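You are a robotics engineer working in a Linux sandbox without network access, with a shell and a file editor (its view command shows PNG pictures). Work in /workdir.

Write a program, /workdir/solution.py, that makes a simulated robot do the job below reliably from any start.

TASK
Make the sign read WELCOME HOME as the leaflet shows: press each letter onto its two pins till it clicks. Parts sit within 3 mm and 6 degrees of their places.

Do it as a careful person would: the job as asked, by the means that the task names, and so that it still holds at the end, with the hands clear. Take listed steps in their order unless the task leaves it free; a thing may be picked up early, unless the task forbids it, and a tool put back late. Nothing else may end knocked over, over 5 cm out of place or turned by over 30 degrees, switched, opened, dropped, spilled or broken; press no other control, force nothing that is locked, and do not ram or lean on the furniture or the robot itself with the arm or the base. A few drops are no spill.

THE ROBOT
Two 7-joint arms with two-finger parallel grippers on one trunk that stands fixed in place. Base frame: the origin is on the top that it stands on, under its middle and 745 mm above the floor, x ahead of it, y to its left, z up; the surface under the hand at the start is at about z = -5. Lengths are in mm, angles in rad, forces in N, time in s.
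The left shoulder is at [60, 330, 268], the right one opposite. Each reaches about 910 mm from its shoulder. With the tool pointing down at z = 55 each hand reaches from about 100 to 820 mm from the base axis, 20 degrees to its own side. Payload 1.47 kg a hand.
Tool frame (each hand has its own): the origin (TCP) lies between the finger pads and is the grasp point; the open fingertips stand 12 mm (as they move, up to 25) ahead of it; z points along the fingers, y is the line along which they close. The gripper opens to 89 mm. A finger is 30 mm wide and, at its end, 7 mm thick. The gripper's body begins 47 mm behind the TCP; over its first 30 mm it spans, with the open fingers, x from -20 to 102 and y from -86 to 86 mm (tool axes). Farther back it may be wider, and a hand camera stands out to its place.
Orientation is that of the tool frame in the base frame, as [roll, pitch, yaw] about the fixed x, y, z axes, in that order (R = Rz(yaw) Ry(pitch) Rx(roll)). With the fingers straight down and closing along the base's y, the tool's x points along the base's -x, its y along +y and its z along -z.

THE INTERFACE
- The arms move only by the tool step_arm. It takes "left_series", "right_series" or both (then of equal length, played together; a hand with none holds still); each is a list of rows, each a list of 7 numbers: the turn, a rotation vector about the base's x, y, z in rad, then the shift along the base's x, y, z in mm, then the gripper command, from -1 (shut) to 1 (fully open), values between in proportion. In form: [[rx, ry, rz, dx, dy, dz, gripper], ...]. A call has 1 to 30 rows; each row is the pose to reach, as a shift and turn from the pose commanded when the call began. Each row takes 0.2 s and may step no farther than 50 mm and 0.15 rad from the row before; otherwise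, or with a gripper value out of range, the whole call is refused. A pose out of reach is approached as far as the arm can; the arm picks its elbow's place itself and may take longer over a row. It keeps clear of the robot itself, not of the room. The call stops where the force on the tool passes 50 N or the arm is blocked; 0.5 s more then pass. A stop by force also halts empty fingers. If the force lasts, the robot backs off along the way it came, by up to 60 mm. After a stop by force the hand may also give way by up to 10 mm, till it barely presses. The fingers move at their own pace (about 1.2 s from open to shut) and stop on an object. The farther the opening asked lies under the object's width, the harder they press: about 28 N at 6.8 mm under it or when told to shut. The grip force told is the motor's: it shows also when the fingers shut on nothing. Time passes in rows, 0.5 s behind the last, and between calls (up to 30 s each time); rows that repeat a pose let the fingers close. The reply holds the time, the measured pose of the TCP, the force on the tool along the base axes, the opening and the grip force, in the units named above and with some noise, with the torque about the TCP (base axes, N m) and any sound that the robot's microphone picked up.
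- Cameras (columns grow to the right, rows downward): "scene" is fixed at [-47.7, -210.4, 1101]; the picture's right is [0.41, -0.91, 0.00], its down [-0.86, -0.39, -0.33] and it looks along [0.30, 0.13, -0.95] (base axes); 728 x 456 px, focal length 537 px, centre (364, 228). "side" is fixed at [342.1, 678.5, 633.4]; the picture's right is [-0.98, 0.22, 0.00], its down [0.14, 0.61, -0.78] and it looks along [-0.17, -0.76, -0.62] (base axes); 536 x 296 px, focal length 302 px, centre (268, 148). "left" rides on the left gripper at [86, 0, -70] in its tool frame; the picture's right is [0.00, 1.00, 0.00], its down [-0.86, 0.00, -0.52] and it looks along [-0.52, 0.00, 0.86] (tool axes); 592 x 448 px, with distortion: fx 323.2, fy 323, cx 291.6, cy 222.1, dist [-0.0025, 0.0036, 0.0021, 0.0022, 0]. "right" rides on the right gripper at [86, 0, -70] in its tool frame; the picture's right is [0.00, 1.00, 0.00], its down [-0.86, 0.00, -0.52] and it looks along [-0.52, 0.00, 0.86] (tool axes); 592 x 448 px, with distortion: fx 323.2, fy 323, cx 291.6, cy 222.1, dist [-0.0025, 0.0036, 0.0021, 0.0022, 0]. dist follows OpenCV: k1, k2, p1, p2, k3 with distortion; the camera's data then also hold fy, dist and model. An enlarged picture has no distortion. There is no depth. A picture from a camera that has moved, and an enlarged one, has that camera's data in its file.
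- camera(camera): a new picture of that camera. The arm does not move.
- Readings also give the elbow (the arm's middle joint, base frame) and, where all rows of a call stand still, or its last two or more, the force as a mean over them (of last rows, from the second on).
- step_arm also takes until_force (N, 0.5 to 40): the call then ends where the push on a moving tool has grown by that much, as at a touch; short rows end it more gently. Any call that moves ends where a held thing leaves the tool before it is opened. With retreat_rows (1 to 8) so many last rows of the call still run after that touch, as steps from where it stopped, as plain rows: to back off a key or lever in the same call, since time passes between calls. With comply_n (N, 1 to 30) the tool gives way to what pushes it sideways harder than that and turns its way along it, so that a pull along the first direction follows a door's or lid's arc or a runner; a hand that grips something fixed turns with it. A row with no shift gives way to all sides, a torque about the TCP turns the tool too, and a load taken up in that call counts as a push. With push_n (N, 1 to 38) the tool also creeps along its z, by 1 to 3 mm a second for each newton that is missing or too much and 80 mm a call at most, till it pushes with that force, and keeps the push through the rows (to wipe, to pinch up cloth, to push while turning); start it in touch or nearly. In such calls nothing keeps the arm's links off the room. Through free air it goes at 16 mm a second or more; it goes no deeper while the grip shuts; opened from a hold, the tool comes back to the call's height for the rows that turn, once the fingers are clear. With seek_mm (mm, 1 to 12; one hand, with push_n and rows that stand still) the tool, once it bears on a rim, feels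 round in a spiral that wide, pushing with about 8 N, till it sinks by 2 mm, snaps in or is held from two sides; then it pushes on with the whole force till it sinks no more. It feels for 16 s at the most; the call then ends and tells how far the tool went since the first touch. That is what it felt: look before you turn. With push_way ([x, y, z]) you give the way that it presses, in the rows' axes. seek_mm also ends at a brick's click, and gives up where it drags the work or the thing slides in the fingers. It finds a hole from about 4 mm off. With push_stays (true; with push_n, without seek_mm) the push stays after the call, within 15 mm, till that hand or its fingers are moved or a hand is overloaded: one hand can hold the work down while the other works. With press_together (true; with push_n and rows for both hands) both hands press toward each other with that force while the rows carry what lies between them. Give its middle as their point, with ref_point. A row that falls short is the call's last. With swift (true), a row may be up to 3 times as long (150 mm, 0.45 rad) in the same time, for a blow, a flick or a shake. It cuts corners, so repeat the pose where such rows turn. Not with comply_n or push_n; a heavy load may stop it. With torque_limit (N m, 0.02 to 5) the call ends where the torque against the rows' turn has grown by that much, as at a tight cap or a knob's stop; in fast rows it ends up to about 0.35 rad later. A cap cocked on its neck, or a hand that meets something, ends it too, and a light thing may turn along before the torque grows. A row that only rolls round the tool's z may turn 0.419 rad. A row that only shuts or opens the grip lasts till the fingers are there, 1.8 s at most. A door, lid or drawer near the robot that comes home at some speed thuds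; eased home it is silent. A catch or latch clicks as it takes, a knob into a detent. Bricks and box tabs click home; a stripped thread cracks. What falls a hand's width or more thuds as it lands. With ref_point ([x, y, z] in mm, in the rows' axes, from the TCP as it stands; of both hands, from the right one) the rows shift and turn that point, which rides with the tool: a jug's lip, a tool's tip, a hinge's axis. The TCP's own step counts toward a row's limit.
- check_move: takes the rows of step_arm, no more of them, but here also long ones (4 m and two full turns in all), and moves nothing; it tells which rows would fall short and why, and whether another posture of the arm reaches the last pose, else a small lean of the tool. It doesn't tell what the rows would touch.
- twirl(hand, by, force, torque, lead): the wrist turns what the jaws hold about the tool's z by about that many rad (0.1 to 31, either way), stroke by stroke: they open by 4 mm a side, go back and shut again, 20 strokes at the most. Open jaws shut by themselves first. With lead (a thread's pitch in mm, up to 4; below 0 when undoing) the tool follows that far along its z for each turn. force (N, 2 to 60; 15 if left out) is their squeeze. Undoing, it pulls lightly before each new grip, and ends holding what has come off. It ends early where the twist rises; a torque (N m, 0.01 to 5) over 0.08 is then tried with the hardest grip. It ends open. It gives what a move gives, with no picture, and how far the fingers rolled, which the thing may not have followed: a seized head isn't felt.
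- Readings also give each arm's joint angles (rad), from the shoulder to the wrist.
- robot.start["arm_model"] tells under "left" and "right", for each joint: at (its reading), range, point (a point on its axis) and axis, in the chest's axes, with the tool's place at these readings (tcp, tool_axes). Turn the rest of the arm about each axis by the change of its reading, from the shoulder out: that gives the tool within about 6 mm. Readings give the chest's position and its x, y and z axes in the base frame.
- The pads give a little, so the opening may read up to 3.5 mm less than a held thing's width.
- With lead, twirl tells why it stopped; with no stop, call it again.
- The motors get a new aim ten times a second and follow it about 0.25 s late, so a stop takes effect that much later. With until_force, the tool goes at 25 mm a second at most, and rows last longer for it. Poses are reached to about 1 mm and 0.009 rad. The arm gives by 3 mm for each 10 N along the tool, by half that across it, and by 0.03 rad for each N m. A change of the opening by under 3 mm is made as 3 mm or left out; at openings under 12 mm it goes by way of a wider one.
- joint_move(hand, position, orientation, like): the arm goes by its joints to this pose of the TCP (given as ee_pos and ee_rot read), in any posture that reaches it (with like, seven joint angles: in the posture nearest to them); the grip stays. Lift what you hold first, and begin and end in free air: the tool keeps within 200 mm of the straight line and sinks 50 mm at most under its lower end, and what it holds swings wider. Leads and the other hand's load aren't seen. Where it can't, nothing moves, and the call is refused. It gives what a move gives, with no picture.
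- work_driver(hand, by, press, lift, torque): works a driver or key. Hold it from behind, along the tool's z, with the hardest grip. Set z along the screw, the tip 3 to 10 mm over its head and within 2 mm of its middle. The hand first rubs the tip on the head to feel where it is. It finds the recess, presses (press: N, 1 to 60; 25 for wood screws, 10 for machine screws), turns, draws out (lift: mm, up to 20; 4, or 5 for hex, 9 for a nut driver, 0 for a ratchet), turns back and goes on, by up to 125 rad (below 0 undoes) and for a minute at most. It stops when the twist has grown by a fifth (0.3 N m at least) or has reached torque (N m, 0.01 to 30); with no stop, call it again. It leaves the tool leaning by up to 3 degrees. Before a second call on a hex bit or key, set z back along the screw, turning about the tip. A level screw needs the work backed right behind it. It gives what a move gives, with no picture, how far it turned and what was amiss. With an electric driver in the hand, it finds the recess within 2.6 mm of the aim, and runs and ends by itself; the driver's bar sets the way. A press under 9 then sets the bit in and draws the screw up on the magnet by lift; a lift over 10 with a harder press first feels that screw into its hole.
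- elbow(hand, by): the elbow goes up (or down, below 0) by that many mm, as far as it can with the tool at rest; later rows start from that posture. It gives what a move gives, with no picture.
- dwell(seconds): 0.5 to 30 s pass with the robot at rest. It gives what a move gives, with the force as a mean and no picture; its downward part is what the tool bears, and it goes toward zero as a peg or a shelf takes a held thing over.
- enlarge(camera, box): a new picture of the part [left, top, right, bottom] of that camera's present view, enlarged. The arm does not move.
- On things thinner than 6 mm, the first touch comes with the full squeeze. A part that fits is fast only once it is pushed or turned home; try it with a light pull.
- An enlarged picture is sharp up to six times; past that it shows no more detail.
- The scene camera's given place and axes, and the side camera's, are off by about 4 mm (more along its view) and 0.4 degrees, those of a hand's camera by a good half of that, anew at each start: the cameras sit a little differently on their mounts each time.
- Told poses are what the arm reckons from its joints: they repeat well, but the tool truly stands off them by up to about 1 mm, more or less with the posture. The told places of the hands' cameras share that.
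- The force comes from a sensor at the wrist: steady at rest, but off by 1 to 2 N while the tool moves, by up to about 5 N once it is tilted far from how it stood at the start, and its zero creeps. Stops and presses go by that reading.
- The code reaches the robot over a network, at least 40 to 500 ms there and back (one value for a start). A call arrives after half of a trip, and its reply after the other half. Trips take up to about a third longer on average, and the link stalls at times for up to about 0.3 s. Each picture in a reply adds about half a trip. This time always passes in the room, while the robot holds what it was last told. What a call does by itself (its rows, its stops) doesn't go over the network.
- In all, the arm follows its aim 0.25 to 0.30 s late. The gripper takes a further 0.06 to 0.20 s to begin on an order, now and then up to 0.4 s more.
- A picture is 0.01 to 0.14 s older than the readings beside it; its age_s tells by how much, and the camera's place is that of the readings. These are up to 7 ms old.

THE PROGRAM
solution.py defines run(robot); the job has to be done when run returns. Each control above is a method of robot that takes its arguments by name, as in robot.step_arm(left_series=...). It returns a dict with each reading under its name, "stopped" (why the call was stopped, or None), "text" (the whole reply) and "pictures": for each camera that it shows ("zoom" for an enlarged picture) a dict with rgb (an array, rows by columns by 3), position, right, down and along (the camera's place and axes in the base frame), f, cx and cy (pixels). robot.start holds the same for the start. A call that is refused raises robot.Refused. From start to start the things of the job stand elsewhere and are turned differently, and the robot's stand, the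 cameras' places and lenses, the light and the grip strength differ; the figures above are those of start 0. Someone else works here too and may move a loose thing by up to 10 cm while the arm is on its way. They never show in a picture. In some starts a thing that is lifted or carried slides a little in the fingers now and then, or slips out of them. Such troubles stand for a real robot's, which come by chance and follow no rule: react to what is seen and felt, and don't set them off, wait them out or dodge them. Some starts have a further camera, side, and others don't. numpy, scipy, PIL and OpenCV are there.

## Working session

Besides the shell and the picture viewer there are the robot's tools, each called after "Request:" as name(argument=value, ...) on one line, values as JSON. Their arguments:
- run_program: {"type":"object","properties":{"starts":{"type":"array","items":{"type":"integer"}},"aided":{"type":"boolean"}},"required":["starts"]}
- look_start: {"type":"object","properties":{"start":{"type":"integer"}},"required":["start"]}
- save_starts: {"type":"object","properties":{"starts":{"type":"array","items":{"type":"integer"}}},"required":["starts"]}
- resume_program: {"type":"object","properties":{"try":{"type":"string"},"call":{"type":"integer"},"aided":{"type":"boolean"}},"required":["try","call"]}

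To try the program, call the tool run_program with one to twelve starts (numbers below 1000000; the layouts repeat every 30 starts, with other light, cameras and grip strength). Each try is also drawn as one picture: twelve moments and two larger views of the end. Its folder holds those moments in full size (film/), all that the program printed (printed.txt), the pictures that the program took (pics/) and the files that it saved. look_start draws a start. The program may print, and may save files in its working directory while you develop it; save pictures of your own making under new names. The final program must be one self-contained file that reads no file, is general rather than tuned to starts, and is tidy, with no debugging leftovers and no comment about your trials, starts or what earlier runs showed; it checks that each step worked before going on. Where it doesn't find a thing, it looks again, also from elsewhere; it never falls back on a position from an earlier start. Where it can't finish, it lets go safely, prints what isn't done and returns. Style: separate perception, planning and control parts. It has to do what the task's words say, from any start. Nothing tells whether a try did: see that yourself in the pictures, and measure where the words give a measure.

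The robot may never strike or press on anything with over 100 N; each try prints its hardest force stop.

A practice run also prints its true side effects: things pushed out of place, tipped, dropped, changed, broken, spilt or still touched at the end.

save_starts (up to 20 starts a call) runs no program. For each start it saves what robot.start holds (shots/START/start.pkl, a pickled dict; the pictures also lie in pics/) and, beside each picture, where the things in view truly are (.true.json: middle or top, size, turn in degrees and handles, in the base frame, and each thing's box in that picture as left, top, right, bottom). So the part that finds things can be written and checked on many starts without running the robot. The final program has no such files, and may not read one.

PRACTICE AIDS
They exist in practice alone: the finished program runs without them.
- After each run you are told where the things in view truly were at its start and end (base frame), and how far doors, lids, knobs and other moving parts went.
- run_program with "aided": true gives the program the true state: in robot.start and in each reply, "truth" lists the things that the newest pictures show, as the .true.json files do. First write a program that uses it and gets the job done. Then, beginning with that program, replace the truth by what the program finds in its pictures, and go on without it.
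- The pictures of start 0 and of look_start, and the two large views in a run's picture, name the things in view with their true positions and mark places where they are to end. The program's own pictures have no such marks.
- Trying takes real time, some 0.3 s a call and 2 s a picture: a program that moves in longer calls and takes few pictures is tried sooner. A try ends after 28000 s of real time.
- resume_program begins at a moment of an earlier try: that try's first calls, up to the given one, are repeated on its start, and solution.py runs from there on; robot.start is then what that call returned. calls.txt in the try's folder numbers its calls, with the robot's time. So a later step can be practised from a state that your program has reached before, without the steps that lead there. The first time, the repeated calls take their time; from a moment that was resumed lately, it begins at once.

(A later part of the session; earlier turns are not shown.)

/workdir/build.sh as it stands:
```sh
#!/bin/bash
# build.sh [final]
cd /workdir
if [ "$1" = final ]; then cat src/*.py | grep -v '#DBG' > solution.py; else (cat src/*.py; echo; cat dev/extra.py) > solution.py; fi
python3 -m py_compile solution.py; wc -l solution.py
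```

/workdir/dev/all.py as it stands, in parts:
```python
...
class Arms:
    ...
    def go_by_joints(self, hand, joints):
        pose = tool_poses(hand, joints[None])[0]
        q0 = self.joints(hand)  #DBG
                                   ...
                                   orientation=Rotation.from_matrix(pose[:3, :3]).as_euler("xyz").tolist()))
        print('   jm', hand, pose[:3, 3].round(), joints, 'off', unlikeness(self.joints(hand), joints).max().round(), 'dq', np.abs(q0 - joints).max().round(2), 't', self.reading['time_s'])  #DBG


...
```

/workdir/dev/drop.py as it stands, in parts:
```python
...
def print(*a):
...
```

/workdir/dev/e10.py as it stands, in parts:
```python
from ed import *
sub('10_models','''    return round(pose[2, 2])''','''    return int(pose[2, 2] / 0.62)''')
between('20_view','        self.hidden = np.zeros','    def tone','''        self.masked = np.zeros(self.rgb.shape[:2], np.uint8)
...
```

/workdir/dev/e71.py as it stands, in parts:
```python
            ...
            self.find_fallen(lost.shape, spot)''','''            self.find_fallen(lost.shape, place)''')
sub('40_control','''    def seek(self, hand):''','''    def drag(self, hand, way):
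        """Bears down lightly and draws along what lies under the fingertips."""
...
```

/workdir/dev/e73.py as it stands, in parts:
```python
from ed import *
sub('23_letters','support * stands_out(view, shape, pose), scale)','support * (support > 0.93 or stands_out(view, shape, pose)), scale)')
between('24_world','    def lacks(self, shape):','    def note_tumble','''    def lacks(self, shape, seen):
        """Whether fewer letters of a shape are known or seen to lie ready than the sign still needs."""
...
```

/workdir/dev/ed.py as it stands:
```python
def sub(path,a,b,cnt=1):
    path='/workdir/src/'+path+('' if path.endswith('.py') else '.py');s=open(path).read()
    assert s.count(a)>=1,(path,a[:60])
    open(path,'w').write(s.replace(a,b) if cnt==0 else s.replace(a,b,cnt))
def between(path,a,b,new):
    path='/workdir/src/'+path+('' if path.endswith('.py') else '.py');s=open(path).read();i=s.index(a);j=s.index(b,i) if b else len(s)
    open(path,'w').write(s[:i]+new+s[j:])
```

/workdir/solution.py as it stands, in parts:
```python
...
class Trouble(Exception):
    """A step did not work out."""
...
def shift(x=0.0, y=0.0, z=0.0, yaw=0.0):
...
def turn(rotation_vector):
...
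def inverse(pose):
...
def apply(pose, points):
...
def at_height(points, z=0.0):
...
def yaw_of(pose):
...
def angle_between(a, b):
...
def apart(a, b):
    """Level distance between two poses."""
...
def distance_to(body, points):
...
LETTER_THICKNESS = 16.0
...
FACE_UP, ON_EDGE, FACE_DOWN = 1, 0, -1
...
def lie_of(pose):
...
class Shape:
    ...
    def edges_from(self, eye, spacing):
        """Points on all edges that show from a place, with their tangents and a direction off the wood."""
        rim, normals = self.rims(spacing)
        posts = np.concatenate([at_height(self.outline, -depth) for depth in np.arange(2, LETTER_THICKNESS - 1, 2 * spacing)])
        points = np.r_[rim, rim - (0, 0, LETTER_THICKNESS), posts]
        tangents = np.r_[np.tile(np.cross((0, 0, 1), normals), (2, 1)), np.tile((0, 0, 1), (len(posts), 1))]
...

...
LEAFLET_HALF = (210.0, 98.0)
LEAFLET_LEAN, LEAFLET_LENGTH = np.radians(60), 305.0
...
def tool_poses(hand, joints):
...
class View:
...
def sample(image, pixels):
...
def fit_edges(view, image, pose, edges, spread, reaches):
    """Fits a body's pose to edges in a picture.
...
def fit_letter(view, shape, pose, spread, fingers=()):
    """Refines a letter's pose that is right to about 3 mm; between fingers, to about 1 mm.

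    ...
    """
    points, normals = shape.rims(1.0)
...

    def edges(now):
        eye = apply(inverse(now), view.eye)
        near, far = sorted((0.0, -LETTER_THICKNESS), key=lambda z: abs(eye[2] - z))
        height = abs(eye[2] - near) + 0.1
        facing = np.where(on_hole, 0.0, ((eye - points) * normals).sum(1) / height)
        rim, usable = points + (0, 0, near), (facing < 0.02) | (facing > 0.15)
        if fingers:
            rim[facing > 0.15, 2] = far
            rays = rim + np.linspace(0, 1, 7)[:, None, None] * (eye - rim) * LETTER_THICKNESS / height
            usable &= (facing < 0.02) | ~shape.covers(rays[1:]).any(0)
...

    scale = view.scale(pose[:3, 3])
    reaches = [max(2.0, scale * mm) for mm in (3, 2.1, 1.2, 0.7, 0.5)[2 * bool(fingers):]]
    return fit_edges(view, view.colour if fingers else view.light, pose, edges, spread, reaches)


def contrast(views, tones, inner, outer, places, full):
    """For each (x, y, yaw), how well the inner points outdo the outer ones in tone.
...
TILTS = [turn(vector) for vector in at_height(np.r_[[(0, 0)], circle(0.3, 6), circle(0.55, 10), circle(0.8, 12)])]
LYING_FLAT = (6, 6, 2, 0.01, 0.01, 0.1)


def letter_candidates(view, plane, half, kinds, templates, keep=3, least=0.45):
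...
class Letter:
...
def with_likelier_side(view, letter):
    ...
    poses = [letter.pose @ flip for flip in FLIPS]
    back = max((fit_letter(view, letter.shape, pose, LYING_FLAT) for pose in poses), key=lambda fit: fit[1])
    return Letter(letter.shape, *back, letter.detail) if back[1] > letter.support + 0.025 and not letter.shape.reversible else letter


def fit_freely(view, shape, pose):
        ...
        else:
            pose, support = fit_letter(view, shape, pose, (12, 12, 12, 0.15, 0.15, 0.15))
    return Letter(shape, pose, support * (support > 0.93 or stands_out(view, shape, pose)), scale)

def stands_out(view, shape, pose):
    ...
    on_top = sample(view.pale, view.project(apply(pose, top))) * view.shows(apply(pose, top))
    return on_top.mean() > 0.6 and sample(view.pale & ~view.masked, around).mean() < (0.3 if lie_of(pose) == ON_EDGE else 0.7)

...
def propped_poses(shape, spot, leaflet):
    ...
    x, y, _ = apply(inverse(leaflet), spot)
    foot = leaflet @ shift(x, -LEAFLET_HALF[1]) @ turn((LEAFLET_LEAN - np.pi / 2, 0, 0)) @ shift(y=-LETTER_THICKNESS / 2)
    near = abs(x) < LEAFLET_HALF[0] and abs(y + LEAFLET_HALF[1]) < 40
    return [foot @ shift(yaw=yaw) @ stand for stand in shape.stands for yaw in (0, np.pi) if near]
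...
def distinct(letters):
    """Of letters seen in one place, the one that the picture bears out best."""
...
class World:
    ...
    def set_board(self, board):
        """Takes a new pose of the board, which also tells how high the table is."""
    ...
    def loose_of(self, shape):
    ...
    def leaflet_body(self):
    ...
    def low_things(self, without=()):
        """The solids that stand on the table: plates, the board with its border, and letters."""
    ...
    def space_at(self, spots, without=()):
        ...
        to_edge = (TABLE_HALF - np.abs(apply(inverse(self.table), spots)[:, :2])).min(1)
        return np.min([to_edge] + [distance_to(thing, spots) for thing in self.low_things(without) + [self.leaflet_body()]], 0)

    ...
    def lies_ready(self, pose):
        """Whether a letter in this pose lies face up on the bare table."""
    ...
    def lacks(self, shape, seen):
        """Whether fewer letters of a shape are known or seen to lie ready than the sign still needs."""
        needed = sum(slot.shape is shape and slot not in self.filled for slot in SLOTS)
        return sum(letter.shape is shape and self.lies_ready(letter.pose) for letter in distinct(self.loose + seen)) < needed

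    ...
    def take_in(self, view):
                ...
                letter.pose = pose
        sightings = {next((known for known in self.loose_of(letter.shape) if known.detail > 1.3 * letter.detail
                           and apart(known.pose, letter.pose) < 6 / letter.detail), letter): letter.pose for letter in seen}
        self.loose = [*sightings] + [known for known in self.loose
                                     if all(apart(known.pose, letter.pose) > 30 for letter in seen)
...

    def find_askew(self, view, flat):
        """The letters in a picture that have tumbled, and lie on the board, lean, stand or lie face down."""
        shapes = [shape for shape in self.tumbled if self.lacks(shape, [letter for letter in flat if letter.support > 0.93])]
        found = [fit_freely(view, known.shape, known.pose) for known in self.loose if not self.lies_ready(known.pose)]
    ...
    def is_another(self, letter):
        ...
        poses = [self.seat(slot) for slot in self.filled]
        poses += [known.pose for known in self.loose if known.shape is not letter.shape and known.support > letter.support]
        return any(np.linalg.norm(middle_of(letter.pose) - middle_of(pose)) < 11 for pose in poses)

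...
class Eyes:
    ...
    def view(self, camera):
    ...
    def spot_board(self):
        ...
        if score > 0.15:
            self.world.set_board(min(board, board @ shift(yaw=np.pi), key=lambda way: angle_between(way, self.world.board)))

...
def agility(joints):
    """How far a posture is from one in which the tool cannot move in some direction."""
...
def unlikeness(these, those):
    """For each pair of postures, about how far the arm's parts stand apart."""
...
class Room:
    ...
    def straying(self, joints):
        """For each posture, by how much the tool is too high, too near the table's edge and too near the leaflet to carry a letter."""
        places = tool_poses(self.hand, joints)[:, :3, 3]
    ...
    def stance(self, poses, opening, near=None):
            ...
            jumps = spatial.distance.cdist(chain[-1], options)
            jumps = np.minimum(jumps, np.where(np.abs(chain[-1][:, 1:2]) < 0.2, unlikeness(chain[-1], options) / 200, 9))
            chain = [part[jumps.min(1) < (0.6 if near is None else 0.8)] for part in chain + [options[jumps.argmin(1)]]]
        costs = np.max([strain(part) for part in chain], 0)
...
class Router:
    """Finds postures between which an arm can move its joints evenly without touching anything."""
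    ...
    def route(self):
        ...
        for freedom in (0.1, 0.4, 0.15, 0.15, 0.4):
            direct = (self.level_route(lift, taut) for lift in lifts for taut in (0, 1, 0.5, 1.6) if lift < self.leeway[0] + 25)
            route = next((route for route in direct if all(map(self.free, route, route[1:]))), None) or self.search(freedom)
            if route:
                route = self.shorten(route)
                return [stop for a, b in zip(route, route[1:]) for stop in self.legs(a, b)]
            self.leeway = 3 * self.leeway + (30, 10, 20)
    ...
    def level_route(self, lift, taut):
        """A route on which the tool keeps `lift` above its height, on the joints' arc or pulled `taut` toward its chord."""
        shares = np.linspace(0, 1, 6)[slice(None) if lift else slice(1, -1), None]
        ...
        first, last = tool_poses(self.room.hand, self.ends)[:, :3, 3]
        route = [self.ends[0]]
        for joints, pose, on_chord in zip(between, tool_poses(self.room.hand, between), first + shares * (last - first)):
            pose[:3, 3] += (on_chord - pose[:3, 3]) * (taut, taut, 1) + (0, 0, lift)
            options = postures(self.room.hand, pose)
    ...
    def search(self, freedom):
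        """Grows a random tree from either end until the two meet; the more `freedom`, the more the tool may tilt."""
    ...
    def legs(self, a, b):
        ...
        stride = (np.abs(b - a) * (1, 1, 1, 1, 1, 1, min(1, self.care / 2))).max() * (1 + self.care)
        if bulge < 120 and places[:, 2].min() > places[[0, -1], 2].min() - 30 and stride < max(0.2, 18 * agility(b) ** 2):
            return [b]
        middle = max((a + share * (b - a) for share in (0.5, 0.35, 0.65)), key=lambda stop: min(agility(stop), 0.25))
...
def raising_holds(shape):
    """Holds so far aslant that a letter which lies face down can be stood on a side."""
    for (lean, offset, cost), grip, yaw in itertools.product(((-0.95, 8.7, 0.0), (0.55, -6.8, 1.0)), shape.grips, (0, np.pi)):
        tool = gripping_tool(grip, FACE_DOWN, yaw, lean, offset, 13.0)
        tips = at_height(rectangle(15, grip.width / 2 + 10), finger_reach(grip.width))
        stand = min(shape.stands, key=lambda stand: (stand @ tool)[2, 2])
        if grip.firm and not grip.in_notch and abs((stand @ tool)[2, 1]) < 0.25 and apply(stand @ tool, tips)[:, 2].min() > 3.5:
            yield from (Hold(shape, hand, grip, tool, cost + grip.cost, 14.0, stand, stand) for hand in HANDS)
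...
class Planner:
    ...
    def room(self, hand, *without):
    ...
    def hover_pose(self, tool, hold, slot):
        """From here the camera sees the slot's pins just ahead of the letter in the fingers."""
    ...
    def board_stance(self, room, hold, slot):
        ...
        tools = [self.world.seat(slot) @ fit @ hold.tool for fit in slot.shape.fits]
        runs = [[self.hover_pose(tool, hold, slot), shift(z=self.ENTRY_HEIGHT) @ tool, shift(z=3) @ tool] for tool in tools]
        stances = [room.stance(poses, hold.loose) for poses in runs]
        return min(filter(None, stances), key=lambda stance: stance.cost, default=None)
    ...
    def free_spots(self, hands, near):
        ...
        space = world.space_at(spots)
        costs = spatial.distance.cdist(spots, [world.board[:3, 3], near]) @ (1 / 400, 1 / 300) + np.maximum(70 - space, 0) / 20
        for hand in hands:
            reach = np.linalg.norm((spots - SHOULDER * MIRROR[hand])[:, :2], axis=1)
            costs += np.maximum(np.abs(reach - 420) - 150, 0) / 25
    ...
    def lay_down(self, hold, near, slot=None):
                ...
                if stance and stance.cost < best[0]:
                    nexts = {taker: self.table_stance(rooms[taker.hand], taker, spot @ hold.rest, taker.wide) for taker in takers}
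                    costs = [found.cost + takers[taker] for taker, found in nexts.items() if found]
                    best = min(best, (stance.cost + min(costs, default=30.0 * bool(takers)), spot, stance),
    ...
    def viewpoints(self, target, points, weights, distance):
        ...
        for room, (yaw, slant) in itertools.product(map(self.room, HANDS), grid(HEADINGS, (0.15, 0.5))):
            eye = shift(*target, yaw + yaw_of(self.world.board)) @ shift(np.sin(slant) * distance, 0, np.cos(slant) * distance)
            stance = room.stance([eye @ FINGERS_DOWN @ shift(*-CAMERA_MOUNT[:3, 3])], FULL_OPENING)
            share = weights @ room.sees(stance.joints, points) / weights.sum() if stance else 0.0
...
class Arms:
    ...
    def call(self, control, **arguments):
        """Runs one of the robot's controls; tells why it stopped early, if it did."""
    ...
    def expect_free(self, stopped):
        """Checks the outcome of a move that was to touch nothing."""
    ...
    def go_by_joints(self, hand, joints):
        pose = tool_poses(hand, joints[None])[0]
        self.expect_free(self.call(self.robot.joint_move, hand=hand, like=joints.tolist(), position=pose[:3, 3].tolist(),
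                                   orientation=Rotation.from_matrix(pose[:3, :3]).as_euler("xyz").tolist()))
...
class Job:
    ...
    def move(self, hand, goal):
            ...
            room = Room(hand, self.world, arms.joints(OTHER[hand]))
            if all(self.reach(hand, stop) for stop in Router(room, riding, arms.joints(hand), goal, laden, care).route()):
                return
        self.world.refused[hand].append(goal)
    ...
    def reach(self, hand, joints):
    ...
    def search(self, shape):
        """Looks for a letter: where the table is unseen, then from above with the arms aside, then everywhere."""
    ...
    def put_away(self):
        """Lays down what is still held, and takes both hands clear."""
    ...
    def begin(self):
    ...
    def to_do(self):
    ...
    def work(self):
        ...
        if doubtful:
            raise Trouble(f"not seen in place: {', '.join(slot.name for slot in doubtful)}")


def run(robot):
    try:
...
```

```bash
cd /workdir/dev && cat > e74.py <<'EOF'
from ed import *
sub('10_models','''        posts = np.concatenate([at_height(self.outline, -depth) for depth in np.arange(2, LETTER_THICKNESS - 1, 2 * spacing)])
''','''        depths = np.arange(2, LETTER_THICKNESS - 1, 2 * spacing)
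        posts = np.concatenate([at_height(self.outline, -depth) for depth in depths])
''')
sub('23_letters','''    back = max((fit_letter(view, letter.shape, pose, LYING_FLAT) for pose in poses), key=lambda fit: fit[1])
    return Letter(letter.shape, *back, letter.detail) if back[1] > letter.support + 0.025 and not letter.shape.reversible else letter
''','''    pose, support = max((fit_letter(view, letter.shape, pose, LYING_FLAT) for pose in poses), key=lambda fit: fit[1])
    if support > letter.support + 0.025 and not letter.shape.reversible:
        return Letter(letter.shape, pose, support, letter.detail)
    return letter
''')
sub('23_letters','''    scale = view.scale(pose[:3, 3])
    for _ in range(2):
        if lie_of(pose) == ON_EDGE:
            pose, support = fit_edges(view, view.colour, pose, lambda now: shape.edges_from(apply(inverse(now), view.eye), 1.0),
                                      (3, 3, 1, 0.02, 0.02, 0.08), [max(2.0, scale * mm) for mm in (2, 1.2, 0.7)])
''','''    def edges(now):
        return shape.edges_from(apply(inverse(now), view.eye), 1.0)

    scale = view.scale(pose[:3, 3])
    for _ in range(2):
        if lie_of(pose) == ON_EDGE:
            reaches = [max(2.0, scale * mm) for mm in (2, 1.2, 0.7)]
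            pose, support = fit_edges(view, view.colour, pose, edges, (3, 3, 1, 0.02, 0.02, 0.08), reaches)
''')
sub('23_letters','''    return on_top.mean() > 0.6 and sample(view.pale & ~view.masked, around).mean() < (0.3 if lie_of(pose) == ON_EDGE else 0.7)''',
'''    beside = sample(view.pale & ~view.masked, around)
    return on_top.mean() > 0.6 and beside.mean() < (0.3 if lie_of(pose) == ON_EDGE else 0.7)''')
sub('23_letters','''    foot = leaflet @ shift(x, -LEAFLET_HALF[1]) @ turn((LEAFLET_LEAN - np.pi / 2, 0, 0)) @ shift(y=-LETTER_THICKNESS / 2)
''','''    lean = turn((LEAFLET_LEAN - np.pi / 2, 0, 0))
    foot = leaflet @ shift(x, -LEAFLET_HALF[1]) @ lean @ shift(y=-LETTER_THICKNESS / 2)
''')
sub('24_world','''        return np.min([to_edge] + [distance_to(thing, spots) for thing in self.low_things(without) + [self.leaflet_body()]], 0)''',
'''        things = self.low_things(without) + [self.leaflet_body()]
        return np.min([to_edge] + [distance_to(thing, spots) for thing in things], 0)''')
sub('24_world','''        return sum(letter.shape is shape and self.lies_ready(letter.pose) for letter in distinct(self.loose + seen)) < needed''',
'''        letters = distinct(self.loose + [letter for letter in seen if letter.support > SURE])
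        return sum(letter.shape is shape and self.lies_ready(letter.pose) for letter in letters) < needed''')
sub('24_world','self.lacks(shape, [letter for letter in flat if letter.support > 0.93])','self.lacks(shape, flat)')
sub('24_world','if letter.support > 0.93]','if letter.support > SURE]')
sub('23_letters','(support > 0.93 or','(support > SURE or')
sub('23_letters','''LYING_FLAT = (6, 6, 2, 0.01, 0.01, 0.1)
''','''LYING_FLAT = (6, 6, 2, 0.01, 0.01, 0.1)
SURE = 0.93
''')
sub('24_world','''        sightings = {next((known for known in self.loose_of(letter.shape) if known.detail > 1.3 * letter.detail
                           and apart(known.pose, letter.pose) < 6 / letter.detail), letter): letter.pose for letter in seen}
''','''        sightings = {self.best_record(letter): letter.pose for letter in seen}
''')
sub('24_world','''    def find_askew(self, view, flat):''','''    def best_record(self, letter):
        """An earlier sighting of this letter in the same place if that was from much nearer, or else this one."""
        return next((known for known in self.loose_of(letter.shape) if known.detail > 1.3 * letter.detail
                     and apart(known.pose, letter.pose) < 6 / letter.detail), letter)

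    def find_askew(self, view, flat):''')
sub('24_world','''        poses += [known.pose for known in self.loose if known.shape is not letter.shape and known.support > letter.support]''',
'''        poses += [known.pose for known in self.loose
                  if known.shape is not letter.shape and known.support > letter.support]''')
sub('24_world','''            self.world.set_board(min(board, board @ shift(yaw=np.pi), key=lambda way: angle_between(way, self.world.board)))''',
'''            ways_round = (board, board @ shift(yaw=np.pi))
            self.world.set_board(min(ways_round, key=lambda way: angle_between(way, self.world.board)))''')
sub('30_plan','''"""For each posture, by how much the tool is too high, too near the table's edge and too near the leaflet to carry a letter."""''',
'''"""For each posture, by how much a load is too high, too near the table's edge and too near the leaflet."""''')
sub('30_plan','''            jumps = np.minimum(jumps, np.where(np.abs(chain[-1][:, 1:2]) < 0.2, unlikeness(chain[-1], options) / 200, 9))
''','''            upright = np.abs(chain[-1][:, 1:2]) < 0.2
            jumps = np.minimum(jumps, np.where(upright, unlikeness(chain[-1], options) / 200, 9))
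''')
sub('30_plan','''            direct = (self.level_route(lift, taut) for lift in lifts for taut in (0, 1, 0.5, 1.6) if lift < self.leeway[0] + 25)
            route = next((route for route in direct if all(map(self.free, route, route[1:]))), None) or self.search(freedom)
''','''            direct = (self.level_route(lift, taut) for lift in lifts for taut in (0, 1, 0.5, 1.6)
                      if lift < self.leeway[0] + 25)
            route = next((route for route in direct if all(map(self.free, route, route[1:]))), None)
            route = route or self.search(freedom)
''')
sub('30_plan','''"""A route on which the tool keeps `lift` above its height, on the joints' arc or pulled `taut` toward its chord."""''',
'''"""A route with the tool `lift` above its height, on the joints' arc or pulled `taut` toward its chord."""''')
sub('30_plan','''        route = [self.ends[0]]
        for joints, pose, on_chord in zip(between, tool_poses(self.room.hand, between), first + shares * (last - first)):
''','''        route, chord = [self.ends[0]], first + shares * (last - first)
        for joints, pose, on_chord in zip(between, tool_poses(self.room.hand, between), chord):
''')
sub('30_plan','''        if bulge < 120 and places[:, 2].min() > places[[0, -1], 2].min() - 30 and stride < max(0.2, 18 * agility(b) ** 2):
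''','''        sag = places[[0, -1], 2].min() - places[:, 2].min()
        if bulge < 120 and sag < 30 and stride < max(0.2, 18 * agility(b) ** 2):
''')
sub('30_plan','''    for (lean, offset, cost), grip, yaw in itertools.product(((-0.95, 8.7, 0.0), (0.55, -6.8, 1.0)), shape.grips, (0, np.pi)):
''','''    slants = ((-0.95, 8.7, 0.0), (0.55, -6.8, 1.0))
    grips = [grip for grip in shape.grips if grip.firm and not grip.in_notch]
    for (lean, offset, cost), grip, yaw in itertools.product(slants, grips, (0, np.pi)):
''')
sub('30_plan','if grip.firm and not grip.in_notch and abs((stand','if abs((stand')
sub('30_plan','''        runs = [[self.hover_pose(tool, hold, slot), shift(z=self.ENTRY_HEIGHT) @ tool, shift(z=3) @ tool] for tool in tools]''',
'''        runs = [[self.hover_pose(tool, hold, slot), shift(z=self.ENTRY_HEIGHT) @ tool, shift(z=3) @ tool]
                for tool in tools]''')
sub('30_plan','''@ (1 / 400, 1 / 300) + np.maximum(70 - space, 0) / 20
''','''@ (1 / 400, 1 / 300)
        costs += np.maximum(70 - space, 0) / 20
''')
sub('30_plan','''spot @ hold.rest, taker.wide) for taker in takers}''','''spot @ hold.rest, taker.wide)
                             for taker in takers}''')
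sub('30_plan','''            eye = shift(*target, yaw + yaw_of(self.world.board)) @ shift(np.sin(slant) * distance, 0, np.cos(slant) * distance)
''','''            aside = shift(np.sin(slant) * distance, 0, np.cos(slant) * distance)
            eye = shift(*target, yaw + yaw_of(self.world.board)) @ aside
''')
between('40_control','        self.expect_free(self.call(self.robot.joint_move',"        print('   jm'",'''        angles = Rotation.from_matrix(pose[:3, :3]).as_euler("xyz")
        self.expect_free(self.call(self.robot.joint_move, hand=hand, position=pose[:3, 3].tolist(),
                                   orientation=angles.tolist(), like=joints.tolist()))
''')
sub('50_task','''            if all(self.reach(hand, stop) for stop in Router(room, riding, arms.joints(hand), goal, laden, care).route()):
''','''            route = Router(room, riding, arms.joints(hand), goal, laden, care).route()
            if all(self.reach(hand, stop) for stop in route):
''')
sub('50_task','''            raise Trouble(f"not seen in place: {', '.join(slot.name for slot in doubtful)}")
''','''            raise Trouble(f"the camera does not show in place: {names_of(doubtful)}")
''')
between('50_task','def run(robot):',None,'''def names_of(slots):
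    return ", ".join(slot.name for slot in slots)


def run(robot):
    try:
        job = Job(robot)
    except Trouble as trouble:
        print(f"No letter is put on: {trouble}.")
        return
    try:
        job.begin()
        job.work()
        print("The sign reads WELCOME HOME.")
    except Trouble as trouble:
        if job.to_do():
            print(f"Not clicked on: {names_of(job.to_do())}; {trouble}.")
        else:
            print(f"Every letter has clicked, but {trouble}.")
    job.put_away()
''')
EOF
python3 e74.py && cd .. && ./build.sh final && awk 'length>120' solution.py | wc -l && cd dev && (OMP_NUM_THREADS=1 python3 t32.py side 100 101 102 103 & OMP_NUM_THREADS=1 python3 t32.py noside 104 105 106 123; wait) && cd .. && ./build.sh
```

```text
2385 solution.py
1
104 B [ 3. -6.  0.] L [ 3. -4. -1.] T [ 332. -101.] -89 n 9 bad [] 3s
100 B [ 8. -2.  0.] L [ 8. -6.  0.] T [301. 135.] -84 n 10 bad [] 3s
105 B [-0.  1. -1.] L [1. 0. 0.] T [ 355. -204.] -85 n 10 bad [] 3s
101 B [1. 5. 0.] L [ 6.  1. -0.] T [ 297. -265.] -96 n 11 bad [] 3s
106 B [-1.  4. -0.] L [1. 2. 0.] T [333. -77.] -87 n 9 bad [] 3s
102 B [4. 1. 1.] L [ 6.  1. -0.] T [ 345. -191.] -84 n 9 bad [] 3s
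123 B [ 1. -2.  0.] L [ 3. -4. -1.] T [296. -60.] -97 n 8 bad [] 3s
103 B [ 4.  1. -0.] L [ 6. -1. -1.] T [227. -26.] -88 n 11 bad [] 3s
2462 solution.py
```

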